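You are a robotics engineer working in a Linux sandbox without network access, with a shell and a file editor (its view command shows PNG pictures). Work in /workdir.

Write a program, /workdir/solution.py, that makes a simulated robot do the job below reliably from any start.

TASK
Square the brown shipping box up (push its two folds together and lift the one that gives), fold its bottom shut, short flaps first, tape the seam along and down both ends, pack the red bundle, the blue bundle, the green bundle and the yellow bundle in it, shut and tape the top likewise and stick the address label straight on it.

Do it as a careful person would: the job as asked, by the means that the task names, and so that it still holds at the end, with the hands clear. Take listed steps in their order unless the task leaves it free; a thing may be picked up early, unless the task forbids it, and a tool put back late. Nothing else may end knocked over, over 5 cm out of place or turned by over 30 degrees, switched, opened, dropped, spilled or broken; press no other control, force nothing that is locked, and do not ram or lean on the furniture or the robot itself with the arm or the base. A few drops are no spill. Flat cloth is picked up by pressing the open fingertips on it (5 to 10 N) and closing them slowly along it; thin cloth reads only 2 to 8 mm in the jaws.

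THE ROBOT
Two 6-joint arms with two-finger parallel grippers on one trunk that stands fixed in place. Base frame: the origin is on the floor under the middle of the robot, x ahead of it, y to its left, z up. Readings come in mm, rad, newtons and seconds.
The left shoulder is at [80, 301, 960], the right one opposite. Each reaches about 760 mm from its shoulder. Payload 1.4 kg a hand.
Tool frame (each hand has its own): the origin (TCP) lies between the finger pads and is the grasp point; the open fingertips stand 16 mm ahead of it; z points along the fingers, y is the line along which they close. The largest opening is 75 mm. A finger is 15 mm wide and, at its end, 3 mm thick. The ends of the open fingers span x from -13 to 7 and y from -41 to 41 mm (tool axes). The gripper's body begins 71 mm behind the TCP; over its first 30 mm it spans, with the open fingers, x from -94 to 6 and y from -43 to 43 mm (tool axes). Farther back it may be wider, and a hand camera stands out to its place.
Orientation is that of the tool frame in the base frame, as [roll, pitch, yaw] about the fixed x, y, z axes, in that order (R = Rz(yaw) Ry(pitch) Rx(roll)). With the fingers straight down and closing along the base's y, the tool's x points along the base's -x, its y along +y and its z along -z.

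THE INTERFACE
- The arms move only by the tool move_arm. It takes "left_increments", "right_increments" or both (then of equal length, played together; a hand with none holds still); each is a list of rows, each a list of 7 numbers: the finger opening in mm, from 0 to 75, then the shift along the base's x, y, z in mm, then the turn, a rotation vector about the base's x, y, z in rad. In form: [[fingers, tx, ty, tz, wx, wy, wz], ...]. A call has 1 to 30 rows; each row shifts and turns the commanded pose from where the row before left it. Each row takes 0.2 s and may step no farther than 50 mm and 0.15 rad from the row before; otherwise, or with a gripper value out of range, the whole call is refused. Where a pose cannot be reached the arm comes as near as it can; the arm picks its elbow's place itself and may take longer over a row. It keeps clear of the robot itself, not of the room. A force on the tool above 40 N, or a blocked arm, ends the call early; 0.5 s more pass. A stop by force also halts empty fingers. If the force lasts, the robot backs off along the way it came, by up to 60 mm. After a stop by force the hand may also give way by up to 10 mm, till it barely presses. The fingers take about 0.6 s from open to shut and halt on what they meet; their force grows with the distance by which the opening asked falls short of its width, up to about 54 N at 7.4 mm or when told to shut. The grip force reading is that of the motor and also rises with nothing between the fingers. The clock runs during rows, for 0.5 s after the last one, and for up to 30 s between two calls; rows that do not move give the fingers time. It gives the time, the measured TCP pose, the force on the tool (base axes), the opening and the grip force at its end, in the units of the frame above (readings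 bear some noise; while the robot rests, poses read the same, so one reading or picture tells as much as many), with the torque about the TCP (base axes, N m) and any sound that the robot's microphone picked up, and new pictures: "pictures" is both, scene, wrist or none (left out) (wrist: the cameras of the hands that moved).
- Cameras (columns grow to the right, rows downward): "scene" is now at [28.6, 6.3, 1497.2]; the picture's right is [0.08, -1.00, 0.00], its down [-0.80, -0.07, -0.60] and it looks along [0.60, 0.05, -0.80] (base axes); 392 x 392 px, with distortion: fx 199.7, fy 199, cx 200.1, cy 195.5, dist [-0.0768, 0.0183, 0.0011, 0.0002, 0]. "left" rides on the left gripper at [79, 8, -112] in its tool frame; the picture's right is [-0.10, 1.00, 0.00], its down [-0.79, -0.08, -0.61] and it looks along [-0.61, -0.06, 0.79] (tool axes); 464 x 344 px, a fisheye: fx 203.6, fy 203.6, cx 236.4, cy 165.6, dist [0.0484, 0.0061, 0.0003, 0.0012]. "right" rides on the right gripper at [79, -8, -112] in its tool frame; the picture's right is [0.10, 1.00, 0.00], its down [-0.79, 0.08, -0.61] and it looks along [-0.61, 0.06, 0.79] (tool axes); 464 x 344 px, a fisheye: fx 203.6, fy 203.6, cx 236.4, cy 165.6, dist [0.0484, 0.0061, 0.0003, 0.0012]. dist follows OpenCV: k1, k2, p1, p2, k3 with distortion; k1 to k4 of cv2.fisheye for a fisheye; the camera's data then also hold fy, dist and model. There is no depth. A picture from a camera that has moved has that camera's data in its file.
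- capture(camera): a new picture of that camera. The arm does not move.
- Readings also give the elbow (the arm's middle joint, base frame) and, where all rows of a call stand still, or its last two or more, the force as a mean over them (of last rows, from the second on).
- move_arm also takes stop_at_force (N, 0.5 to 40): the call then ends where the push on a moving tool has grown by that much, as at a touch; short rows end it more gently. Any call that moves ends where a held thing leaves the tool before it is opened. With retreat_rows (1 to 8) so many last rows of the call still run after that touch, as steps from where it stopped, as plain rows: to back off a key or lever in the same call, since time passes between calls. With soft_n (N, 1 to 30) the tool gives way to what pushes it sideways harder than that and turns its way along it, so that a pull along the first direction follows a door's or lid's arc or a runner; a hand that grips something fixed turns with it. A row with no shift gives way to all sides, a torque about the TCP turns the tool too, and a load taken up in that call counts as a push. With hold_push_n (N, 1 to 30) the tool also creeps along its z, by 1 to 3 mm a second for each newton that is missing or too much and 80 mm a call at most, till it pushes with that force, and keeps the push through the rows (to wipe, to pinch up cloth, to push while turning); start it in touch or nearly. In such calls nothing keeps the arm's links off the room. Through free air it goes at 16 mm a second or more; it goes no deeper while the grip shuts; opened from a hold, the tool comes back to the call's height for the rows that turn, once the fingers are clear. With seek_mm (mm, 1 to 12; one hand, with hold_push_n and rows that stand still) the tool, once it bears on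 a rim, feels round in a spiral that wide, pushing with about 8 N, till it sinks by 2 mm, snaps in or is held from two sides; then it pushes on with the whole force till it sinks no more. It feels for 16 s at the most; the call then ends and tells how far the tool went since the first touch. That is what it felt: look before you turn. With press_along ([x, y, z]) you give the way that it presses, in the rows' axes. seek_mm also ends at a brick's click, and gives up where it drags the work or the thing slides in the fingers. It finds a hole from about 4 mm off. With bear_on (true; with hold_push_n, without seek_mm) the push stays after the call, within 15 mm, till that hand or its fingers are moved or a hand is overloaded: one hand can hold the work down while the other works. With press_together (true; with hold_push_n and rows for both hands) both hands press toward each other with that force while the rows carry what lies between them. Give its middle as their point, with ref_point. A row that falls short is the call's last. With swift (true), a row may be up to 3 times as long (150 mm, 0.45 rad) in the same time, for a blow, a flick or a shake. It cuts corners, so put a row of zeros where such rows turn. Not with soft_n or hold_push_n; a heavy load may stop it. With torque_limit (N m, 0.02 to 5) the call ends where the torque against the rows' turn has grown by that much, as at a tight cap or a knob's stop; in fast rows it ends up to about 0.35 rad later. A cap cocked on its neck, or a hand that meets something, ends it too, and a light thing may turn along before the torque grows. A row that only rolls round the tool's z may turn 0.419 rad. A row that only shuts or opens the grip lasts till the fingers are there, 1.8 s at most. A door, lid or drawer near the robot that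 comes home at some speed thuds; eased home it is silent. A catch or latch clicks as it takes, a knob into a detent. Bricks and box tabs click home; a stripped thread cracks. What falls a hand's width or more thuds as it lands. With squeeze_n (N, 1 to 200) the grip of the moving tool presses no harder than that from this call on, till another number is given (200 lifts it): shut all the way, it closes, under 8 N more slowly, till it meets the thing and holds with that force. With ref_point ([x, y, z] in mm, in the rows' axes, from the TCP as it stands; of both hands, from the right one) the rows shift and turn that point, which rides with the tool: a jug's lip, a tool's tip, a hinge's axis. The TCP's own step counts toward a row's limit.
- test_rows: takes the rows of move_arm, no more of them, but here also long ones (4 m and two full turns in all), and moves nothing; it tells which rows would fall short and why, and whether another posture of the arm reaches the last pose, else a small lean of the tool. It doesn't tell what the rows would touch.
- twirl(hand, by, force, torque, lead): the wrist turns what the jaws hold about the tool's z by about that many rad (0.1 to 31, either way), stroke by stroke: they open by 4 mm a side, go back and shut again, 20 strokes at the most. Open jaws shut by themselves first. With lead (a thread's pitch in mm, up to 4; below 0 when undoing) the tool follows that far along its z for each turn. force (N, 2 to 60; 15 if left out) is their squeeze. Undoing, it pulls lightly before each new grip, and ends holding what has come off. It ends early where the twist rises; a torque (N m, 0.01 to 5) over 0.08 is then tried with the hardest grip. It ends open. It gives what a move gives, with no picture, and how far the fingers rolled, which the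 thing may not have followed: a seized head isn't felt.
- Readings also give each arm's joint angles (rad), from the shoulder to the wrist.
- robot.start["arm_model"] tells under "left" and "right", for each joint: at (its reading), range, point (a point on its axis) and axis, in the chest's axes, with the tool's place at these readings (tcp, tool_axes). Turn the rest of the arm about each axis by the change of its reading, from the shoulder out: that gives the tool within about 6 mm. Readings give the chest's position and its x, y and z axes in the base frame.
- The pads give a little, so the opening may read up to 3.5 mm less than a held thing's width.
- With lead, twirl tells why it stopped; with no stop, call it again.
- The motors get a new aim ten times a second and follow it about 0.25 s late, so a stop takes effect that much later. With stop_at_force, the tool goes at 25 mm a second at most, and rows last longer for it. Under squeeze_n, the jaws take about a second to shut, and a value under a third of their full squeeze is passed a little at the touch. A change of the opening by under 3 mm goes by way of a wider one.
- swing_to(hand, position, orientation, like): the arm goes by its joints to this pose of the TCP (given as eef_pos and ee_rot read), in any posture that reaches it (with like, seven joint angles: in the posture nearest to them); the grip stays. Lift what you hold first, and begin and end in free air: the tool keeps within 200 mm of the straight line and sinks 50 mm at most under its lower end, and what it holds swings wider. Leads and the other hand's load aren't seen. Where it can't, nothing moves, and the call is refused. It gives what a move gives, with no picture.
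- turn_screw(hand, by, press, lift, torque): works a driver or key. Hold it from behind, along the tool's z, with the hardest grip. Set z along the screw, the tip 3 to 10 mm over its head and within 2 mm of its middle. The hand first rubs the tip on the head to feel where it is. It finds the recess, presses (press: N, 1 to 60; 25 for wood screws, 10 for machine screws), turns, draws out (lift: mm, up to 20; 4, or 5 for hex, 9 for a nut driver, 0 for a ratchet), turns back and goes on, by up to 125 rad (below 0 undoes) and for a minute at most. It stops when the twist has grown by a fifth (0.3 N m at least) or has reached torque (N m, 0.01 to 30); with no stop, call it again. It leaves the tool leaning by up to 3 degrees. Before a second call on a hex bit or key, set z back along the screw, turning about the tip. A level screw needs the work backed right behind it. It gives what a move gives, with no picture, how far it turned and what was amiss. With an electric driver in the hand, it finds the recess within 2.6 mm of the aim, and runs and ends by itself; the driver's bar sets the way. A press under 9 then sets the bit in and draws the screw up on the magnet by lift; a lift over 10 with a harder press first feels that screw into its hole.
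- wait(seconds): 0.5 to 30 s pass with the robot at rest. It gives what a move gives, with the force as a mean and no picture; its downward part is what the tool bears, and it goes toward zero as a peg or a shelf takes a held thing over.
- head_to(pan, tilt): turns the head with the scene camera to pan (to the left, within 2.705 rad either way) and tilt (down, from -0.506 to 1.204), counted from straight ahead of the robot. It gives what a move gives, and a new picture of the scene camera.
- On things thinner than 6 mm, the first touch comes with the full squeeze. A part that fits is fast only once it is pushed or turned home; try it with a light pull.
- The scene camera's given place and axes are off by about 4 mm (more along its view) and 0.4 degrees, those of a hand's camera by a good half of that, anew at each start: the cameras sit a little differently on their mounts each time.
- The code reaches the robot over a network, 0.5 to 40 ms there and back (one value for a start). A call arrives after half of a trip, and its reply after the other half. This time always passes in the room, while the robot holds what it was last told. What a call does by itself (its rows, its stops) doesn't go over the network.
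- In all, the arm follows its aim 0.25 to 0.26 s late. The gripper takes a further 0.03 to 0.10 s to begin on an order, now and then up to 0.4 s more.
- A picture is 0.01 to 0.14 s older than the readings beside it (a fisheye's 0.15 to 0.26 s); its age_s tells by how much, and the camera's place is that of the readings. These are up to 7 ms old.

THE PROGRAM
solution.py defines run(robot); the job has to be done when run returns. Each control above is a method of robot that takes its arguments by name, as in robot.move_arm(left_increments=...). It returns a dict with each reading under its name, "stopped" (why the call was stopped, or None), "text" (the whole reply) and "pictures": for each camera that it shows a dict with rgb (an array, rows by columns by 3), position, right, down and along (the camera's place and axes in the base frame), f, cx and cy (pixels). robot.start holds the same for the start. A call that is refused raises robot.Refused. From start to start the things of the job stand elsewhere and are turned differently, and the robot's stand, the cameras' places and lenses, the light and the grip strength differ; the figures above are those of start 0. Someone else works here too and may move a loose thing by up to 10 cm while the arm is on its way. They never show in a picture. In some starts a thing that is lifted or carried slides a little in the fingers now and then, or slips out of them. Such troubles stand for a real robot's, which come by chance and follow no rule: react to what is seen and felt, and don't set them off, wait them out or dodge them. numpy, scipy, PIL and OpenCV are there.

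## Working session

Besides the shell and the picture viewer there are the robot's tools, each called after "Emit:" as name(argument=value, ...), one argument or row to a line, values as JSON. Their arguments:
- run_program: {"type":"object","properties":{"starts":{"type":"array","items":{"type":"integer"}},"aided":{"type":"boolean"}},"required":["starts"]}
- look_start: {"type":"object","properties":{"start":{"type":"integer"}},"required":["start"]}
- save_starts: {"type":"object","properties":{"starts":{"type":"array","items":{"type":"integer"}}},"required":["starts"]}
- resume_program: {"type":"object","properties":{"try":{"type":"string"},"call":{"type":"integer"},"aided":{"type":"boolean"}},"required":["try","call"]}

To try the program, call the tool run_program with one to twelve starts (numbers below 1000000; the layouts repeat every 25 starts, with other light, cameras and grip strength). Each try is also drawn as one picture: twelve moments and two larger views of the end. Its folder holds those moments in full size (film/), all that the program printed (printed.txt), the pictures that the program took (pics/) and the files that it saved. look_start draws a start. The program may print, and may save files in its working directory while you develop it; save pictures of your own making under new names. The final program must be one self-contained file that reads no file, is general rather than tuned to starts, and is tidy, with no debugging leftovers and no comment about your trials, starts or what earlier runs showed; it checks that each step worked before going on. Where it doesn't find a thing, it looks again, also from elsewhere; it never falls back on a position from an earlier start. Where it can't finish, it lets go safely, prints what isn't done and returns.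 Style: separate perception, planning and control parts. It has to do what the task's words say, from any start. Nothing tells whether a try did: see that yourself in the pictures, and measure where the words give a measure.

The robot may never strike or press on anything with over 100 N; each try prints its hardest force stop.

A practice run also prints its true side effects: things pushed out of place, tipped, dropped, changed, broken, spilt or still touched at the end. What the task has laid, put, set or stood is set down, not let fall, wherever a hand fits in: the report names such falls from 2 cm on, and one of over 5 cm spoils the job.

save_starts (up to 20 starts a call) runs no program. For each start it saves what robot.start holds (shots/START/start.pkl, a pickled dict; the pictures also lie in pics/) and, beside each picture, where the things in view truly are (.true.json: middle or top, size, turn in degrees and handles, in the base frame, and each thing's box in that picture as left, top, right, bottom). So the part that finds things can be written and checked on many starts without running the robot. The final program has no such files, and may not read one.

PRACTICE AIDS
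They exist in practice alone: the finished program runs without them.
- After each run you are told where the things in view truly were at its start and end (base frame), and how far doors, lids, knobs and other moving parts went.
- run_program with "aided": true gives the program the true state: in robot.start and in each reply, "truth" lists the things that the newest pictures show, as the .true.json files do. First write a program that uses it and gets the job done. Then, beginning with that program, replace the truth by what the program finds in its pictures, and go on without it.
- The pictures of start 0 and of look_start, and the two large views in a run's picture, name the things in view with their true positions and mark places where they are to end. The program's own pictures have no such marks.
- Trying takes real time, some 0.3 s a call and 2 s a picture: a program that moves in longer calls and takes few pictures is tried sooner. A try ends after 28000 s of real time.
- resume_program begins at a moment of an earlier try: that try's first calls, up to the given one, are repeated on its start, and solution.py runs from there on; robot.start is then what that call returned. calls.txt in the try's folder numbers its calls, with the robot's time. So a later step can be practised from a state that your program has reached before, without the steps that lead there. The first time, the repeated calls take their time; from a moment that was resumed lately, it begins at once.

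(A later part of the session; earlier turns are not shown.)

```bash
cd /workdir; cat src/g1_job.py
```

```text
# ============================================================================
# Control: the steps of the job
# ============================================================================
class Job(Handler):
    def __init__(self, robot):
        super().__init__(robot)
        self.loose, self.gun_home, self.lane = ["gun", *BUNDLES], None, 0.0

    def steps(self):
        def shutting(end):
            return [(f"folding the {end} shut", self.fold_flaps), (f"taping the {end}", self.tape)]

        return [("looking the table over", self.survey),
                ("making room", self.make_room),
                ("squaring the box up", self.square),
                ("standing the box bottom up", self.stand_up),
                *shutting("bottom"),
                ("turning the box over", self.turn_over),
                *((f"packing the {NAMES[name]}", self.pack, name) for name in BUNDLES),
                *shutting("top"),
                ("putting the tape gun back", self.put_gun_back),
                ("sticking the label on", self.label)]

    def survey(self):
        """Find everything, and calibrate the arms on the flat box and the instruction card."""
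        rig, scene = self.rig, self.scene
        self.park(*self.arms)
        rig.turn_head(0.0)
        views = self.views()
        self.eyes.survey(views[0])
        for name in NAMES:
            if not self.eyes.find(name, views):
                self.locate(name)
        for goals in self.plan.vantage_points():
            with suppress(NoRoom):
                rig.travel(goals)
                views += [rig.view(hand) for hand in HANDS]
        self.park(*self.arms)
        calibration = Calibration(rig.arms, views, scene.box.foot, scene.places["leaflet"])
        if np.median(calibration.agreement) < 0.6 or calibration.agreement[0] < 0.5:
            raise Trouble("the cameras' views of the box don't agree")
        rig.adopt(calibration)
        foot, scene.places["leaflet"] = calibration.things(calibration.values)
        scene.put("box", foot)
        views = self.views()
        scene.places["table"] = find_table(views[0])
        for name in NAMES:
            self.eyes.find(name, views)
        self.gun_home = scene.frame("gun")

    def make_room(self):
        """Clear the things from around the flat box, and slide it to where both hands reach it well."""
        self.locate("box")
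        foot = self.plan.squaring_place()
        self.clear(self.plan.work_zone() + self.plan.squaring_zone(foot), self.loose)
        for _ in range(3):
            if np.less(gap(self.scene.box.foot, foot), (16, 0.07)).all():
                return
            self.drag("box", self.approach("box", self.plan.slide, foot), 7)
            self.locate("box", *self.arms)
        raise Trouble("the flat box doesn't slide")

    def square(self):
        """Push the folds together, lift the right one, and bend the walls past square so that they stay there."""
        rig, left, right = self.rig, self.left, self.right
        plan = self.approach("box", self.plan.squaring)
        flat = self.scene.box
        left.push_point, right.push_point = TIP, FOLD_FINGER - 8 * EZ

        def lift(shear, newtons=0.0, down=0.0, up=0.0):
            return flat.foot @ fold_lift(shear, up), flat.foot[:3, :3] @ (0, newtons, -down)

        def hold(newtons):
            return flat.foot @ FOLD_STOP, flat.foot[:3, :3] @ (0, -newtons, -3 - newtons / 20)

        self.reach(plan, flat.foot, 0.15, rest=1)
        rig.settle(left, right)
        self.reach(plan, flat.foot, step=8)
        for newtons in (28, 29):
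            for stage, step in (([(2, 0), (2, newtons)], 5), ([(14, newtons)], 6), ([(22, 18), (32, 9), (45, 4)], 8)):
                rig.move({left: [hold(n) for _, n in stage], right: [lift(*s) for s in stage]}, step, rest=3)
            if self.eyes.shear(self.views(), [flat.raised(a) for a in (10, 40)]) > 27:
                break
            rig.move({right: [lift(a, 4) for a in (30, 15, 2)]}, 12)
        else:
            raise Trouble("the box doesn't open")
        rig.move({left: hold(2), right: [lift(a, 2) for a in range(54, 100, 9)] + [lift(100, 1, 3)]}, 12)
        rig.move({left: [(left.goal, EASE), flat.foot @ shifted(FOLD_STOP, (-10, 45, 50)),
                         flat.foot @ shifted(FOLD_STOP, (-60, 190, 150))]}, 25)
        rig.move({right: [lift(a, 1, 2) for a in range(105, 136, 5)]}, 12)
        rig.wait(4)
        rig.move({right: [lift(a, up=up) for a, up in zip(range(130, 79, -10), (8, 12, 12, 15, 26, 45))]}, 10)
        rig.move({right: shifted(right.goal, (-50, -120, 20))})
        self.eyes.shear(self.views(), [flat.raised(85)])

    def stand_up(self):
        self.clear(self.plan.work_zone() + self.plan.turning_zone(self.scene.box.foot), self.loose)
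        self.tip(90, self.plan.feet(10))

    def turn_over(self):
        """Two quarter turns bring the taped bottom down."""
        feet = self.plan.feet(0)
        self.clear(self.plan.work_zone() + self.plan.turning_zone(feet[0][0]), self.loose)
        while self.scene.box.lower != Carton.SHUT:
            self.tip(0 if abs(self.scene.box.yaw) > 10 else 90, feet)

    def tip(self, angle, feet):
        """Squeeze the box between the hands, turn it and set it down."""
        plan = self.approach("box", self.plan.turn, angle, feet)
        before = self.scene.box
        self.reach(plan, before.foot, step=7)
        for arm in self.arms:
            arm.push_point = NAIL
        for way in ([before.foot], plan.way):
            self.rig.move({t.arm: [(t.at(frame), -7 * t.arm.side * frame[:3, 1]) for frame in way]
                           for t in plan.touches}, 15, rest=2)
        self.rig.press({arm: EASE for arm in self.arms}, rest=2)
        self.scene.box = plan.result
        self.reach(plan, plan.way[-1], 1)
        if angle and self.eyes.stance(self.views(), [plan.result, before.changed(foot=feet[0][0])]):
            raise Trouble("the box didn't turn with the hands")

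    def bring_box(self, feet, leeway=(32, 0.15)):
        """See to it that the upright box stands near the first of the feet, or at least on one of them."""
        self.locate("box")
        if np.greater(gap(self.scene.box.foot, feet[0][0]), leeway).any():
            if self.scene.box.upper == Carton.SHUT:
                self.tip(0, feet)
            else:
                self.swing(feet[0][0])

    def swing(self, foot, tuck=False):
        """Pinch a flap, fold it in if asked, and turn the box by it."""
        rig, left, right = self.rig, self.left, self.right
        planning = (self.plan.tow, foot) if self.scene.box.upper == Carton.OPEN else (self.plan.pinch, foot, tuck)
        plan = self.approach("box", *planning)
        box = self.scene.box
        self.reach(plan, box.foot, rest=1)
        rig.jaws({left: SHUT}, rows=4)
        if not 1 < left.width < 8:
            raise Trouble(f"the jaws shut to {left.width:.0f} mm on the flap")
        self.scene.box = plan.result.changed(foot=blend(box.foot, foot, 0.5))
        rig.move({left: plan.way[1:5]}, 12, rest=1)
        if tuck:
            rig.move({right: [(right.goal, EASE), shifted(right.goal, box.foot[:3, :3] @ (20, 0, 40)),
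                              shifted(right.goal, box.foot[:3, :3] @ (150, 0, 50))]}, 20)
        rig.move({left: plan.way[5:]}, 20, rest=2)
        self.scene.box = plan.result
        rig.jaws({left: plan.touches[0].width})
        rig.move({left: left.goal @ pose(EZ * -55)})

    def fold(self, plan, strokes, step=12, rest=2):
        """Take hands with their flaps through angles, pushing so hard at each: {arm: (angles, newtons)}."""
        box, paths = self.scene.box, {}
        for arm, manner in plan.result.items():
            if arm in strokes:
                arm.push_point = NAIL
                paths[arm] = [(box.foot @ folding(box, a, *manner), -n * (box.foot @ box.flap(manner[0], a))[:3, 0])
                              for a, n in np.broadcast(*strokes[arm])]
        self.rig.move(paths, step, rest=rest)

    def on_flap(self, arm, k):
        """At what angle the fingertips stand about a flap's hinge, and how far from it."""
        out, _, up = apply(inv(self.scene.box.foot @ self.scene.box.flap(k, 0)) @ arm.pose, NAIL)
        return deg(math.atan2(-out, up)), math.hypot(out, up)

    def note_flap(self, k, angle):
        upper = self.scene.box.upper
        self.scene.box = self.scene.box.changed(upper=(*upper[:k], angle, *upper[k + 1:]))

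    def fold_flaps(self):
        """A long flap jams on short ones that spring up, so it is tucked over them while a hand keeps them down."""
        feet = self.plan.feet(-25)
        if self.scene.box.upper[2] < 35:
            self.fold_short_flaps()
            self.swing(feet[0][0], tuck=True)
        self.bring_box(feet, (45, 0.2))
        self.fold_long_flaps()

    def fold_short_flaps(self):
        """Crease the short flaps as far as the contents allow. The right hand stays on its flap."""
        left, right = self.arms
        self.bring_box(self.plan.feet(-86), (40, 0.2))
        limit, firmly = (103, 7) if self.scene.packed else (152, 3.5)
        jobs = {right: (0, -8, limit)} if self.scene.box.upper[2] else {left: (1, -8, 152), right: (0, -8, limit)}
        plan = self.approach("box", self.plan.flaps, jobs)
        for k in (0, 1):
            self.note_flap(k, 88)
        angles = np.arange(2, 153, 10)
        newtons = np.interp(angles, (0, 55), (0, 3.5))
        self.fold(plan, {left: (angles, newtons),
                         right: (np.minimum(angles, limit), np.where(angles > limit, firmly, newtons))})
        self.rig.wait(4)
        short = [arm for arm, (k, *_) in jobs.items() if self.on_flap(arm, k)[0] < (88, 132)[k]]
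        angles = np.arange(140, 50, -12)
        self.fold(plan, {left: (angles, 0), right: (np.clip(angles, 100, limit), firmly / 2)}, 15, 0)
        if short:
            raise Trouble(f"the {short[0].name} short flap doesn't fold far enough")

    def fold_long_flaps(self):
        """Crease the long flaps in turn. The left hand bears on its flap, so that the right one can't shove the box."""
        rests = self.scene.box.upper
        jobs = {self.left: (2, rests[2] - 8, 90), self.right: (3, rests[3] - 8, 90)}
        plan = self.approach("box", self.plan.flaps, jobs)
        self.fold(plan, {arm: ([rests[k]], 0) for arm, (k, *_) in jobs.items()}, rest=0)
        for arm, (k, *_) in jobs.items():
            self.fold(plan, {arm: (np.linspace(rests[k], 90, 10), np.linspace(2, 8, 10))})
            self.locate("box")
            angle, radius = self.on_flap(arm, k)
            if abs(angle - 90) > 17 or not 35 < radius < 92:
                self.note_flap(k, 0.8 * rests[k])
                self.rig.move({a: (shifted(a.goal, self.scene.box.foot[:3, :3] @ (0, 70 * a.side, 60)), EASE)
                               for a in self.arms}, 12)
                raise Trouble(f"the {arm.name} long flap jams")
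            self.note_flap(k, Carton.AJAR[k])
            self.rig.press({self.left: -18 * EZ})
        self.rig.wait(3)
        self.fold(plan, dict.fromkeys(self.arms, (range(90, 20, -10), (4, 2, 1, 0, 0, 0, 0))), 15, 0)

    def take_gun(self):
        """Take the gun the way round that taping needs; turn it on the table first if that is out of reach."""
        for zone in (self.plan.work_zone(), []):
            with suppress(NoRoom):
                return self.pick("gun", self.plan.take_gun)
            with suppress(NoRoom):
                self.shift("gun", zone, for_use=True)
        return self.pick("gun", self.plan.take_gun)

    def hold_down(self, plan, newtons):
        self.left.push_point = NAIL
        touch, foot = plan.touches[0], self.scene.box.foot
        ajar = self.scene.box.upper != Carton.SHUT
        self.rig.move({self.left: [touch.at(foot, 0.65), (touch.at(foot, 0.35), -EZ * 6 * ajar),
                                   (touch.at(foot), -EZ * 10 * ajar), (touch.at(foot), -EZ * newtons)]}, 8, rest=2)
        self.scene.box = self.scene.box.changed(upper=Carton.SHUT)

    def roll(self, *stops, step=7):
        """Take the roller through stops (along the seam, height, tilt, push along, push down); tell what was heard."""
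        box, arm = self.scene.box, self.right
        self.rig.heard, arm.push_point = "", apply(inv(arm.grasp), ROLLER)
        lane = box.foot @ pose(EY * self.lane)
        self.rig.move({arm: [(lane @ rolling(box, *stop) @ arm.grasp, -ahead * lane[:3, 0] - down * EZ)
                             for *stop, ahead, down in stops]}, step, rest=2)
        return self.rig.heard

    def tape(self):
        """Lay one strip up the far end, along the seam and down the near end."""
        self.seam()
        self.bring_box(self.plan.feet(-25))
        if not self.right.thing:
            self.take_gun()
        self.start_strip()
        self.finish_strip()
        self.park(self.left)
        self.set_aside(self.right)
        if self.seam().mean() < 0.95:
            raise Trouble("the tape doesn't cover the whole seam")

    def seam(self):
        """Look where the seam is taped. A bit of tape at its far end keeps the flaps shut."""
        self.scene.box = self.scene.box.changed(upper=Carton.AJAR)
        self.park(*self.arms)
        self.scene.box = self.scene.box.changed(upper=Carton.SHUT)
        self.locate("box")
        taped = self.eyes.tape(self.views()[0])
        if not taped[1:4].all():
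            self.scene.box = self.scene.box.changed(upper=Carton.AJAR)
        return taped

    def start_strip(self):
        """While the left hand holds the flaps down, roll up the far end and a short way along the seam."""
        rig, right = self.rig, self.right
        rig.travel({right: self.scene.box.foot @ shifted(rolling(self.scene.box, -170, 20, 80), (0, -60, 0)) @ right.grasp})
        self.hold_down(self.approach("box", self.plan.hold), 17)
        self.locate("box", self.left)
        self.check_grasp(right)
        self.lane = 0
        self.roll((-165, 10, 87, 0, 0), (-160, -46, 87, 0, 0), step=20)
        rig.settle(right)
        for self.lane, height, push in ((1, -46, 6.5), (1, -38, 7.5), (-13, -40, 7.5), (15, -40, 7.5)):
            if "rip" in self.roll((-148, height, 87, 0, 0), (-136, height, 87, 0, 0), (-136, height, 87, push, 0)):
                break
        else:
            raise Trouble("the tape doesn't take hold on the box's end")
        self.roll((-136, -17, 87, 6.5, 0), (-136, -16, 87, 0, 0))
        self.roll((-140, -4, 85, 0, 0), (-140, 30, 70, 0, 0), (-110, 32, 58, 0, 0), (-110, 20, 55, 0, 0),
                  (-110, 12, 55, 0, 1), (-110, 12, 55, 0, 6.5), step=12)
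        self.roll((-60, 12, 55, 0, 6.5))

    def finish_strip(self):
        """The left hand makes way and holds the box beside the seam; roll on, down the near end, and part the tape."""
        rig, left, foot = self.rig, self.left, self.scene.box.foot
        beside = self.plan.hold(beside=True)
        rig.move({left: [(shifted(left.goal, foot[:3, :3] @ way), -EZ * push)
                         for way, push in (((-8, 0, 0), 3), ((-45, 15, 8), 0), ((-55, 120, 35), 0))]}, 20)
        left.grip = beside.touches[0].width
        rig.travel({left: beside.touches[0].at(foot, 1)})
        self.hold_down(beside, 17)
        self.roll((110, 12, 42, 0, 6.5), (116, 14, 40, 0, 2), (135, 14, 40, 0, 0), (155, 10, 40, 0, 0), (150, -14, 40, 0, 0))
        self.roll((136, -14, 40, 0, 0), (136, -14, 40, -6.5, 0))
        self.roll((136, -60, 40, -6.5, 0), (136, -60, 40, 0, 0))
        rig.move({self.right: self.plan.parting()}, 15)
        rig.move({left: [(left.goal, EASE), shifted(left.goal, (0, 40, 60))]}, 20)

    def put_gun_back(self):
        self.locate("box")
        if not self.plan.gun_returns(self.gun_home):
            self.tip(0, self.plan.feet(0, aside=70))
        plan = self.pick("gun", lambda: self.plan.move("gun", self.plan.gun_returns(self.gun_home)))
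        self.put(self.right, plan.way[0])
        self.locate("gun", self.right)
        if np.greater(gap(self.scene.frame("gun"), self.gun_home), (40, 0.2)).any():
            raise Trouble("the tape gun isn't back in its place")

    def pack(self, name):
        rig, arm = self.rig, self.left
        self.park(*self.arms)
        self.bring_box([(self.plan.packing_place(), 0)])
        for _ in range(5):
            with suppress(NoRoom):
                self.pick(name, self.plan.take_for_packing, name)
                break
            self.shift(name, [], for_use=True)
        else:
            raise Trouble(f"the {NAMES[name]} can't be taken so that it fits into the box")
        rig.travel({arm: self.scene.box.foot @ choose(self.plan.lowering(arm.grasp), "lower the bundle")[0]})
        self.locate("box", arm)
        way = [self.scene.box.foot @ T for T in choose(self.plan.lowering(arm.grasp), "lower the bundle")]
        rig.move({arm: way[0]})
        rig.settle(arm)
        rig.move({arm: way[1:-1]}, 20, rest=1)
        rig.settle(arm, rounds=1)
        rig.move({arm: shifted(way[-1], -EZ)}, 10, rest=2)
        place = arm.pose @ inv(arm.grasp)
        self.release(arm, arm.width + 10)
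        rig.move({arm: way[-2::-1]}, 20, rest=1)
        if not self.eyes.packed(name, [rig.view(arm.name)], pose(place[:3, 3], rz(bearing(place[:3, 0])))):
            raise Trouble(f"the {NAMES[name]} doesn't show in the box")
        self.loose.remove(name)

    def label(self):
        """Peel the label off its feeder and stick it on one half of the lid, along the seam."""
        self.park(*self.arms)
        self.locate("box")
        if not self.plan.label_plans(self.scene.box):
            self.tip(0, self.plan.label_feet())
        plan = self.approach("feeder", self.plan.take_label)
        self.peel(plan)
        self.stick(*plan.result)
        self.locate("box")
        wanted = self.scene.box.foot @ self.scene.box.lid @ pose(EY * plan.result[1])
        seen = self.eyes.label(self.views(), wanted)
        if seen is None or gap(seen, wanted)[1] > rad(10):
            raise Spoilt("the label doesn't show straight on the lid")

    def peel(self, plan):
        rig, arm, feeder = self.rig, self.right, self.scene.frame("feeder")
        self.reach(plan, feeder, step=8, rest=1)
        rig.settle(arm)
        rig.jaws({arm: SHUT}, rows=5)
        rig.move({arm: [shifted(arm.goal, EZ * up) for up in (8, 50, 110)]}, 7)

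    def stick(self, grasp, side, slope):
        """Lay the label's far end on the lid, hold it there while the jaws slide off, and press the rest on."""
        rig, left, right = self.rig, self.left, self.right
        box = self.scene.box
        rig.travel({right: laying(box, side, slope, 120) @ grasp, left: self.plan.smoothing(30, side + 90).at(box.foot, 2)})
        if self.eyes.label(self.views(), self.scene.frame("feeder")) is not None:
            raise Trouble("the label is still on its feeder")
        self.locate("box", left)
        box = self.scene.box
        rig.move({right: laying(box, side, slope, 100) @ grasp})
        rig.settle(right)
        rig.move({right: [laying(box, side, slope, h) @ grasp for h in (70, 55, 40, 28, 15)]}, 5, rest=2)
        self.smooth(30, side)
        rig.jaws({right: 8}, rows=4)
        back = -unit(right.goal[:3, 2] * (1, 1, 0))
        rig.move({right: shifted(right.goal, 48 * back)}, 4, rest=1)
        rig.move({right: shifted(right.goal, 10 * back + 50 * EZ)}, 12)
        self.park(right)
        for x in (0, -32):
            self.smooth(x, side)
        rig.move({left: [(left.goal, EASE), shifted(left.goal, EZ * 50)]}, 15)
        self.park(left)

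    def smooth(self, x, y):
        arm, touch, foot = self.left, self.plan.smoothing(x, y), self.scene.box.foot
        arm.grip, arm.push_point = touch.width, NAIL
        self.rig.move({arm: [(arm.goal, EASE), shifted(arm.goal, EZ * 25 * arm.push.any()), touch.at(foot, 1)]}, 15)
        self.rig.move({arm: [touch.at(foot), (touch.at(foot), -9 * EZ)]}, 6, rest=4)


def run(robot):
    job = Job(robot)
    steps = job.steps()
    for k, (_, step, *args) in enumerate(steps):
        try:
            job.attempt(step, *args)
        except (Trouble, robot.Refused) as trouble:
            job.let_go()
            print(f"Giving up: {trouble}. Not done: {'; '.join(s[0] for s in steps[k:])}.")
            return
    print("The box is packed, taped and labelled.")
```

```bash
cd /workdir; cat src/b_things.py src/e2_top.py src/e1_box.py
```

```text
# ============================================================================
# Shapes of the things (mm)
# ============================================================================
TABLE = 740.0
BUNDLES = ("red", "blue", "green", "yellow")
NAMES = {"box": "box", "gun": "tape gun", "feeder": "label feeder", **{c: c + " bundle" for c in BUNDLES}}
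HANDS = ("left", "right")
OPEN, SHUT = 75.0, 0.0              # of the jaws
EASE = np.zeros(3)                  # no push
DOWN = aim(-EZ, -EX)                # tool axes with the fingers straight down
TIP = vec(0, 0, 16)                 # between the fingertips, in the tool frame
NAIL = vec(6, 0, 16)                # the fingertips' edge on the camera side
KNUCKLE = vec(-13, 0, 16)           # and on the other side
ROLLER = vec(235, -30, 0)           # in the tape gun's frame: origin in the handle, x toward the head


class Block:
    """A cuboid part of a thing."""
    UNIT = lattice((-1, 1), (-1, 1), (-1, 1))

    def __init__(self, place, size, colour=None):
        self.place = pose(place) if len(place) == 3 else place
        self.half, self.colour = np.asarray(size, float) / 2, colour

    def at(self, frame):
        return type(self)(frame @ self.place, 2 * self.half, self.colour)

    def corners(self):
        return apply(self.place, self.UNIT * self.half)

    def filling(self, spacing=18):
        points = apply(self.place, lattice(*(np.linspace(-h, h, 2 + int(2 * h / spacing)) for h in self.half)))
        return np.vstack([self.corners(), points[self.distance(points) < 0.1]])

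    def excess(self, local):
        return np.abs(local) - self.half

    def distance(self, points):
        d = self.excess(apply(inv(self.place), points))
        return np.sqrt((np.maximum(d, 0) ** 2).sum(-1)) + np.minimum(d.max(-1), 0)


class Drum(Block):
    """A round part, with its axis along z."""
    UNIT = np.array([(math.cos(a), math.sin(a), z) for a in np.arange(20) * np.pi / 10 for z in (-1, 1)])

    def excess(self, local):
        return np.stack([np.hypot(local[..., 0], local[..., 1]), np.abs(local[..., 2])], -1) - self.half[1:]


def bundle_parts(colour):
    return [Block((0, 0, 0), (135, 45, 34)), *(Block((0, y, 0), (38, 0, 34), colour) for y in (-22.5, 22.5)),
            Block((-9, 0, 17), (117, 43, 0), "white"), Drum((45, 0, 17), (44, 44, 0), "white"),
            Block((0, 0, 17), (38, 45, 0), colour), Block((-57, 0, 17), (7, 40, 0), colour)]


LABEL = Block((0, 0, 0), (114, 76, 0), "white")
LEAFLET = Block(pose(R=ry(29)) @ pose((0, 0, 151.5)), (0, 422, 303))
PARTS = {
    "table": [Block((360, 0, -25), (720, 1300, 50))],
    "leaflet": [LEAFLET],
    "feeder": [Block((27, 0, -38), (118, 120, 74), "dark"), LABEL],
    "gun": [Block((135, -20, -27), (230, 25, 4)), Block((225, -15, 0), (25, 40, 54)), Drum(ROLLER, (24, 24, 54)),
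            Drum((129, 27, 0), (110, 110, 48), "orange"), Drum((129, 27, 25), (76, 76, 2), "blue"),
            Block((0, 0, 0), (122, 22, 32), "blue")],
    **{colour: bundle_parts(colour) for colour in BUNDLES},
}
BODY = [Block((40, 0, 760), (250, 870, 200)), Drum((-45, 0, 1200), (70, 70, 700))]


class Carton:
    """The box, in the frame of its foot on the table. Its middle has x along the seam, z toward the upper flaps."""
    LENGTH, WIDTH, HEIGHT, FLAP, CARD = 248.0, 178.0, 102.0, 86.0, 4.0
    OPEN, AJAR, SHUT = (0, 0, 0, 0), (88, 88, 51, 51), (90, 90, 90, 90)   # flaps at +x, -x, +y, -y
    HINGES = [pose(R=rz(turn)) @ pose((out, 0, up))
              for turn, out, up in ((0, 122, 47), (180, 122, 47), (90, 87, 51), (-90, 87, 51))]
    LYING = ry(-90) @ rz(-90)       # on a long wall, with the z end toward the robot
    FLAT = 2.0                      # the angle between the walls at a fold, before squaring

    def __init__(self, foot, stance=np.eye(3), shear=90.0, upper=OPEN, lower=OPEN):
        self.foot, self.stance, self.shear, self.upper, self.lower = foot, stance, shear, upper, lower
        panels = [p.at(pose(R=stance)) for p in self.panels()]
        height = -min(p.corners()[:, 2].min() for p in panels)
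        self.parts = [p.at(pose(EZ * height)) for p in panels]
        self.middle = pose(EZ * height, stance)
        self.lid = self.middle @ pose(EZ * (self.HEIGHT + self.CARD) / 2)      # the middle of the shut upper face
        self.yaw = bearing(foot[:3, 0])

    def changed(self, **changes):
        fields = {k: getattr(self, k) for k in ("foot", "stance", "shear", "upper", "lower")}
        return Carton(**{**fields, **changes})

    def panels(self):
        lean = rz(self.shear - 90)
        for k, hinge in enumerate(self.HINGES):
            out = hinge[:3, 0]
            inside = pose(120 * out, lean @ hinge[:3, :3]) if k < 2 else pose(lean @ out * 85, hinge[:3, :3])
            wall, span = inside @ pose(EX * self.CARD / 2), (174 if k < 2 else 244)
            yield Block(wall, (self.CARD, span, 2 * hinge[2, 3]), "brown")
            for end, angle in ((np.eye(3), self.upper[k]), (rx(180), self.lower[k])):
                flap = wall @ pose(R=end) @ pose(EZ * hinge[2, 3], ry(-angle)) @ pose(EZ * self.FLAP / 2)
                yield Block(flap, (self.CARD, span - 8, self.FLAP), "brown")

    def raised(self, shear):
        """The lying box at another shear, with the wall that it lies on where it is."""
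        slide = 85 * (math.cos(rad(self.shear)) - math.cos(rad(shear)))
        return self.changed(foot=self.foot @ pose(EY * slide), shear=shear)

    def settled(self):
        """The same box; if it stands on an end, described from the end that is up."""
        if abs(self.stance[2, 2]) < 0.9:
            return self
        foot = self.foot @ pose(R=rz(wrap(bearing(self.stance[:, 0]) + 45, 180) - 45))
        ends = (self.shear, self.upper, self.lower) if self.stance[2, 2] > 0 else (180 - self.shear, self.lower, self.upper)
        return Carton(foot, np.eye(3), *ends)

    def flap(self, k, angle):
        """The frame of upper flap k when folded in by angle: z from its hinge to its rim, x outward."""
        return self.middle @ self.HINGES[k] @ pose(R=ry(-angle))


FLAT_BOX = Carton(pose(), Carton.LYING, Carton.FLAT)


class Scene:
    """Where the things were last seen or put."""

    def __init__(self):
        self.places = {"table": pose((200, 0, TABLE + 85))}     # till it is seen: the table with all that is on it
        self.box, self.packed = None, {}                        # packed things lie in the frame of the box's foot

    def knows(self, name):
        return self.box is not None if name == "box" else name in self.places or name in self.packed

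    def frame(self, name):
        if name in self.packed:
            return self.box.foot @ self.packed[name]
        return self.box.foot if name == "box" else self.places[name]

    def parts(self, name):
        return (self.box or FLAT_BOX).parts if name == "box" else PARTS[name]

    def put(self, name, place):
        if name == "box":
            self.box = (self.box or FLAT_BOX).changed(foot=place)
        else:
            self.places[name] = place

    def only(self, *names):
        return [p.at(self.frame(name)) for name in names if self.knows(name) for p in self.parts(name)]

    def blocks(self, *without):
        return self.only(*(name for name in (*self.places, "box") if name not in without))


@lru_cache(64)
def hand_outline(width):
    """Points on the fingers, the gripper's body and the camera, in the tool frame."""
    parts = []
    for s in np.linspace(0, 1, 8):
        across = vec(width / 2, width / 2 + 3 + 27 * s)
        parts.append(lattice(np.linspace(-13 - 77 * s, 6, 2 + int(6 * s)), np.r_[across, -across], [16 - 71 * s]))
    parts.append(lattice(np.linspace(-94, 6, 7), np.linspace(-45, 45, 6), [-71, -101]))
    turn = np.linspace(0, 2 * np.pi, 10, endpoint=False)
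    parts += [np.c_[34 * np.cos(turn) - 44, 34 * np.sin(turn), np.full(10, z)] for z in (-118, -135)]
    parts.append(lattice([73, 97], [-14, 0, 14], [-103, -127]))
    parts.append(lattice(np.arange(10, 70, 12), [-5, 5], [-118]))
    return np.vstack(parts)


LIMB_RADII = np.r_[np.full(6, 45.0), np.full(6, 38.0), 42, 42, 36]


def limb_outline(points, axes, sense):
    """Middles of balls that fill the upper arm (the first six), the forearm and the wrist."""
    s = np.linspace(0, 1, 6, endpoint=False)[:, None]
    shoulder, elbow, knuckle, wrist = (points[..., k:k + 1, :] for k in (1, 2, 3, 4))
    motor = wrist - 45 * sense * axes[..., 4:5, :]
    return np.concatenate([shoulder + s * (elbow - shoulder), elbow + s * (knuckle - elbow), knuckle, wrist, motor], -2)


# ============================================================================
# Planning: flaps, tape, packing and the label
# ============================================================================
def folding(box, angle, k, turn, aside):
    """Shut fingers on the outside of flap k, in the frame of the box's foot."""
    pitch = np.interp(angle, (0, 90, 135, 150), (60, 42, 25, 19)) if k < 2 else np.interp(angle, (0, 90), (60, 50))
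    axes = box.HINGES[k][:3, :3] @ rz(180 + turn) @ ry(-pitch) @ DOWN
    return placed(apply(box.flap(k, angle), (2, aside, 66)), axes, (np.interp(angle, (30, 50), (-13, 6)), 0, 16))


def pinching(box, angle, pitch):
    """The left hand's jaws on the near end of the left long flap."""
    return box.flap(2, angle) @ pose(R=rz(-90)) @ pose((-103, 0, 60), ry(-pitch) @ DOWN)


def rolling(box, along_seam, height, tilt):
    """The tape gun, with its roller that far toward the robot from the lid's middle, and that high over it."""
    return placed(apply(box.lid, (-along_seam, 0, height)), ry(tilt) @ rx(90), ROLLER)


def label_grasp(turn, pitch=0.0):
    """The right hand's jaws over and under the label's near end, in the label's frame."""
    return placed((-36, -10 - 0.3 * turn, 0), ry(pitch) @ rz(turn) @ aim(EX, EY), KNUCKLE)


def laying(box, side, slope, height):
    """The label's frame, when its near end is that high over the lid and its far end dips to its place."""
    ahead = 102 - math.sqrt(102 ** 2 - min(height, 55) ** 2)
    return box.foot @ placed(apply(box.lid, (ahead - 45, side, height)), ry(slope), -45 * EX)


class Planner(BoxPlanner):
    SLOTS = ((42, 12, 0), (-30, -5, 0), (42, 12, 1), (-30, -5, 1))      # a bundle's y in the box, its tilt, its layer

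    def flaps(self, jobs):
        """Hands fold flaps in: {arm: (flap, start angle, end angle)}. The result is each one's flap, turn and offset."""
        box = self.scene.box

        def options(arm, k, start, end):
            for turn in (0, 15, 28, 38):
                manner = (k, turn * arm.side, -28 * (k == 0))
                touch = Touch(arm, folding(box, start, *manner), SHUT, box.flap(k, start)[:3, 0] * 25)
                poses = [box.foot @ folding(box, a, *manner) for a in np.linspace(start, end, 6)]
                yield (touch, manner), 0.2 * abs(turn - 15 * (k > 1)), self.sweeps(
                    arm, [touch.at(box.foot, 1), *poses], SHUT, "box")

        chosen = [choose(options(arm, *job), "fold the flaps") for arm, job in jobs.items()]
        return Plan([touch for touch, _ in chosen], result={touch.arm: manner for touch, manner in chosen})

    def pinch(self, foot, tuck):
        """The left hand pinches its long flap, tucks it in as far as it can if asked, and swings the box by it."""
        box, options = self.scene.box, []
        start = box.upper[2]
        for pitch, held in product((66, 56, 74), (72, 69, 66, 62) if tuck else [start]):
            rest, local = max(0.56 * held, start), pinching(box, start, pitch)
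            stages = [*((box.foot, angle) for angle in np.linspace(start, held, 5)),
                      *((frame, min(held, 51)) for frame in between(box.foot, foot, 6)), (foot, rest)]
            touch = Touch(self.left, local, 34, -50 * local[:3, 2])
            way = [frame @ pinching(box, angle, pitch) for frame, angle in stages]
            options.append((Plan([touch], way, box.changed(foot=foot, upper=(*box.upper[:2], rest, box.upper[3]))),
                            1.5 * abs(pitch - 66) - 2 * held,
                            self.sweeps(self.left, [touch.at(box.foot, 1), *way], 34, "box")))
        return choose(options, "turn the box by a flap")

    def tow(self, foot):
        """While the short flaps stand, the left hand pinches the near one from above, and swings the box by that."""
        box, options = self.scene.box, []
        for turn, pitch in product((90, -90), (0, 15, 30)):
            touch = Touch(self.left, box.flap(1, 0) @ pose(EZ * 64, rz(turn) @ ry(-pitch) @ DOWN), 70, (0, 0, 60))
            way = [touch.at(frame) for frame in [box.foot] * 5 + between(box.foot, foot, 6)]
            options.append((Plan([touch], way, box.changed(foot=foot)), 0.2 * pitch,
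                            self.sweeps(self.left, [touch.at(box.foot, 1), *way, touch.at(foot, 1)], 70, "box")))
        return choose(options, "turn the box by a flap")

    def hold(self, beside=False):
        """The left hand holds both long flaps down at their near end, or just the box, beside the seam."""
        box, options = self.scene.box, []
        ways = product((0, -30), [68], (-70, -58, -45), (55, 62)) if beside else product([-78], [0], (-25, -15), (42, 50))
        for x, y, turn, pitch in ways:
            local = box.lid @ placed((x, y, 0), rz(turn) @ ry(-pitch) @ DOWN, NAIL)
            touch = Touch(self.left, local, *((45, (0, 0, 30)) if beside else (OPEN, (0, 0, 70))))
            options.append((Plan([touch]), 0.1 * (turn + pitch - x),
                            self.sweeps(self.left, touch.way_in(box.foot), touch.width, "box")))
        return choose(options, "hold the box")

    def parting(self):
        """From the foot of the tape's near end, the gun draws away till the tape parts."""
        box, arm, options = self.scene.box, self.right, []
        for far, aside, tilt in product((175, 200, 225), (-135, -105), (55, 70, 85)):
            guns = [rolling(box, 160, -58, 42), shifted(rolling(box, far, -40, tilt), EY * aside)]
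            way = between(*(box.foot @ gun @ arm.grasp for gun in guns), 4)
            if math.hypot(far - 124, aside) > 135:
                options.append((way, 0.05 * tilt, [Sweep(arm, way, arm.width, self.scene.blocks("table"), None, allow=8)]))
        return best_few(options, 1, -np.inf)[0][1]

    def lowering(self, grasp):
        """Options for taking the next bundle down into the box: tool poses in the frame of the box's foot.

        The bundles go to the far end, so that the near short flap can be creased down past them.
        """
        y, tilt, layer = self.SLOTS[len(self.scene.packed)]
        foot, inside = self.scene.box.foot, self.scene.only("box", *self.scene.packed)
        for pitch, lean in product((0, -8), (0, 12, 22)):
            axes = rx(tilt) @ ry(-pitch) @ rz(0 if grasp[0, 0] < 0 else 180)
            height = 8 + 34 * layer - (PARTS["red"][0].corners() @ axes[2]).min()
            down = pose((34, y, height), axes) @ grasp
            top = pose(down[:3, 3] + (0, -0.4 * y, 200 - 34 * layer), ry(-lean) @ down[:3, :3])
            way = between(top, shifted(down, EZ * 15), 5) + [shifted(down, EX * (6 + 14 * layer))]
            poses = [foot @ T for T in way]
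            yield way, 0.1 * lean - 0.4 * pitch, [
                Sweep(self.left, poses, 50, inside, allow=12),
                Sweep(self.left, poses[:-1], 45, inside, [PARTS["red"][0].at(inv(grasp))], allow=10)]

    def take_for_packing(self, name):
        return choose(((Plan([touch]), cost - merit, sweeps) for merit, touch in self.grasps(name, (18, 24), (4,))
                       for _, cost, sweeps in self.lowering(touch.local)), f"pack the {NAMES[name]}")

    def packing_place(self):
        return pose((max(425, self.scene.places["table"][0, 3] + 105), 90, TABLE), rz(-25))

    def gun_returns(self, home):
        return [(nudged(home, x, y, 0), 0.3 * math.hypot(x, y)) for x, y in product((-18, 0, 18), (-22, 0, 22))
                if self.room_at(footprint(PARTS["gun"]), [nudged(home, x, y, 0)], self.scene.blocks("gun", "table")) > 6]

    def peeling(self, turn):
        feeder = self.scene.frame("feeder")
        for pitch in (15, 22, 28, 35, 42):
            local = label_grasp(turn, pitch)
            touch = Touch(self.right, local, 26, -30 * local[:3, 2])
            poses = touch.way_in(feeder)
            yield touch, 0.5 * (pitch - 15), [
                *self.sweeps(self.right, poses + [shifted(poses[-1], EZ * 80)], touch.width, "feeder"),
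                Sweep(self.right, poses, touch.width, self.scene.only("feeder")[:1], allow=4, gain=5)]

    def sticking(self, box, turn):
        for side, slope in product((-44, 44), (19, 26, 33)):
            poses = [laying(box, side, slope, h) @ label_grasp(turn) for h in (90, 50, 15)]
            poses.append(shifted(poses[-1], -50 * unit(poses[-1][:3, 2] * (1, 1, 0))))
            yield (side, slope), 0.5 * (slope - 19), [
                *self.sweeps(self.right, poses, 8, "box"),
                Sweep(self.right, poses[2:], 8, [part.at(box.foot) for part in box.parts], gain=4)]

    def label_plans(self, box):
        """Ways to take the label and lay it on this box: (merit, plan). The result is the grasp, side and slope."""
        return [(min(a, b) - 0.2 * abs(turn - 35), Plan([touch], result=(label_grasp(turn), *manner)))
                for turn in (20, 30, 38, 45, 52, 60) for b, manner in best_few(self.sticking(box, turn), 1)
                for a, touch in best_few(self.peeling(turn), 1)]

    def take_label(self):
        for _, plan in sorted(self.label_plans(self.scene.box), key=lambda p: -p[0]):
            return plan
        raise NoRoom("there is no room or reach to take the label and lay it on the box")

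    def label_feet(self):
        """Where the box could stand for labelling."""
        return [(foot, cost) for foot, cost in self.feet(0, aside=70) + self.feet(-20, aside=70)
                if self.label_plans(self.scene.box.changed(foot=foot))]

    def smoothing(self, x, y):
        """The left hand's fingertips on the lid."""
        return Touch(self.left, self.scene.box.lid @ placed((x, y, 0), rz(-65) @ ry(-40) @ DOWN, NAIL), 24, (0, 0, 30))


# ============================================================================
# Planning: squaring and turning the box
# ============================================================================
FOLD_STOP = placed((-20, 207, -1), rx(-40) @ DOWN, TIP)     # the shut left hand at the flat box's left fold
FOLD_FINGER = vec(0, -OPEN / 2, 16)                         # the right hand's fingertip behind the right fold


def fold_lift(shear, up=0.0):
    """The open right hand astride the right fold, in the flat box's frame, when the box is raised to that shear."""
    c, s = math.cos(rad(shear)), math.sin(rad(shear))
    point = (np.interp(shear, (30, 90), (-20, -8)), -35 - 170 * c - 4 * s,
             up + 170 * s - np.interp(shear, (14, 40), (5, 13)))
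    return placed(point, ry(-np.interp(shear, (30, 90), (0, 30))) @ rx(13) @ DOWN, FOLD_FINGER)


class BoxPlanner(TablePlanner):
    """Adds what is done to the box as a whole."""

    def squaring(self):
        return Plan([Touch(self.left, shifted(FOLD_STOP, EY * 10), SHUT, (0, 5, 60)),
                     Touch(self.right, shifted(fold_lift(Carton.FLAT), EY * -10), OPEN, (0, 0, 70))])

    def squaring_place(self):
        """Where the flat box is best squared up."""
        now, fixed = self.scene.box.foot, self.scene.only(*self.FIXED)
        nearest = max(440, self.scene.places["table"][0, 3] + 100)
        options = []
        for x, y, yaw in product((0, 20, 40), range(-80, 101, 20), (0, 8)):
            foot = pose((nearest + x, y, TABLE), rz(yaw))
            room = clearance(apply(np.array(between(now, foot, 6)), footprint(FLAT_BOX.parts)), 0, fixed)
            if room[1:].min() > min(room[0] - 1, 10):
                options.append((foot, 0.02 * gap(now, foot)[0] + 0.03 * (x + abs(y + 20)) + 0.3 * yaw, [
                    Sweep(self.left, [foot @ FOLD_STOP], SHUT, fixed),
                    Sweep(self.right, [foot @ fold_lift(a) for a in (2, 30, 60, 90, 115, 138)], OPEN, fixed)]))
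        return choose(options, "square the box up")

    def work_zone(self):
        """The part of the table that the box and the hands need once it is square."""
        return [Drum(self.station, (350, 350, 200)), Block(self.station + (20, 0, 0), (180, 480, 200))]

    def squaring_zone(self, foot):
        flat = [Block(frame, (290, 425, 200)) for frame in between(self.scene.box.foot, foot, 5)[1:]]
        hands = [Block(foot @ pose((-15, 265, 0)), (220, 120, 200)), Block(foot @ pose((0, -235, 0)), (180, 60, 200))]
        return flat + hands + self.turning_zone(foot @ FLAT_BOX.raised(90).foot)

    @staticmethod
    def turning_zone(foot):
        return [Block(foot @ pose((-20, 0, 0)), (115, 630, 200))]

    def slide(self, foot):
        """Both hands press on the flat box and draw it to a place."""
        now = self.scene.box.foot
        way = between(now, foot, 5)

        def options(arm):
            for x, y, pitch, turn in product((0, -35), (110, 150), (20, 35, 48), (0, -25 * arm.side)):
                point = (x, y * arm.side, 11 - 3 * arm.side * y / 205)
                touch = Touch(arm, placed(point, rz(turn) @ ry(-pitch) @ DOWN, NAIL), 40)
                poses = [touch.at(now, 1), *(touch.at(frame) for frame in way), touch.at(foot, 1)]
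                yield touch, 0.05 * (pitch + abs(x)), self.sweeps(arm, poses, touch.width, "box")

        return Plan([choose(options(arm), "slide the flat box") for arm in (self.left, self.right)], way[1:])

    def feet(self, yaw, aside=0.0):
        """Places at and about the station, with their costs."""
        return [(pose(self.station + (x, y + aside, 0), rz(yaw)), 0.2 * math.hypot(x, y))
                for x, y in ((0, 0), (-20, 0), (20, 0), (0, -30), (0, 30))]

    def turn(self, angle, feet):
        """Both hands squeeze the box between them, tip it away from the robot by the angle, and set it on a foot.

        They take it near the side that goes up, so that it hangs right even if it pivots on the fingertips.
        """
        box, options = self.scene.box, []
        depth, half, _ = np.abs(box.stance) @ (box.LENGTH, box.WIDTH, box.HEIGHT - box.CARD) / 2
        middle = apply(box.middle, EZ * 13.5 * ((box.lower == box.SHUT) * 2.3 - (box.upper == box.SHUT)))
        if angle:
            middle -= (min(60, depth - 15), 0, 4)
        shares = np.linspace(0, 1, 7)
        for (foot, cost), pivot in product(feet, (0, 10, 20) if angle else [0]):
            boxes = [box.changed(foot=blend(box.foot, foot, s), stance=ry(angle * s) @ box.stance) for s in shares]
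            resting = [b.foot @ b.middle @ inv(box.middle) @ placed(middle, ry(-pivot * s), middle)
                       for b, s in zip(boxes, shares)]
            way = [box.foot, *(shifted(frame, EZ * 14 * (angle > 0)) for frame in resting), resting[-1]]
            best = [best_few(self.squeezes(arm, middle + EY * half * arm.side, way, angle), 1)
                    for arm in (self.left, self.right)]
            room = clearance(apply(np.array(way[2:]), footprint(box.parts)), 0, self.scene.blocks("box", "table")).min()
            if all(best) and room > 3:
                (a, left), (b, right) = best[0][0], best[1][0]
                options.append((min(a, b, room) - cost - pivot / 2, Plan([left, right], way[1:], boxes[-1].settled())))
        if not options:
            raise NoRoom("there is no room or reach to turn the box")
        return max(options, key=lambda o: o[0])[1]

    def squeezes(self, arm, point, way, angle):
        manners = [(pitch, -EX, NAIL, abs(pitch - 23)) for pitch in (10, 15, 19, 23, 27, 33, 42, 55)]
        if not angle:
            manners += [(pitch, EX, KNUCKLE, 0) for pitch in (30, 45, 60, 75, 90)]
        for slant, (pitch, camera, edge, cost) in product((20, 28, 36, 44), manners):
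            fingers = (math.sin(rad(slant)), -arm.side * math.cos(rad(slant)), 0)
            axes = ry(pitch) @ rx(3 * arm.side * (angle > 0)) @ aim(fingers, camera)
            touch = Touch(arm, placed(point, axes, edge), 20 if angle else 66, (0, 30 * arm.side, 0))
            poses = [touch.at(way[0], 1), *(touch.at(frame) for frame in way), touch.at(way[-1], 1)]
            yield touch, 0.1 * (abs(slant - 33) + (cost if angle else 90 - pitch)), [
                *self.sweeps(arm, poses, touch.width, "box"),
                Sweep(arm, poses[1:2], touch.width, self.scene.only("box"), allow=ROOMY)]
```

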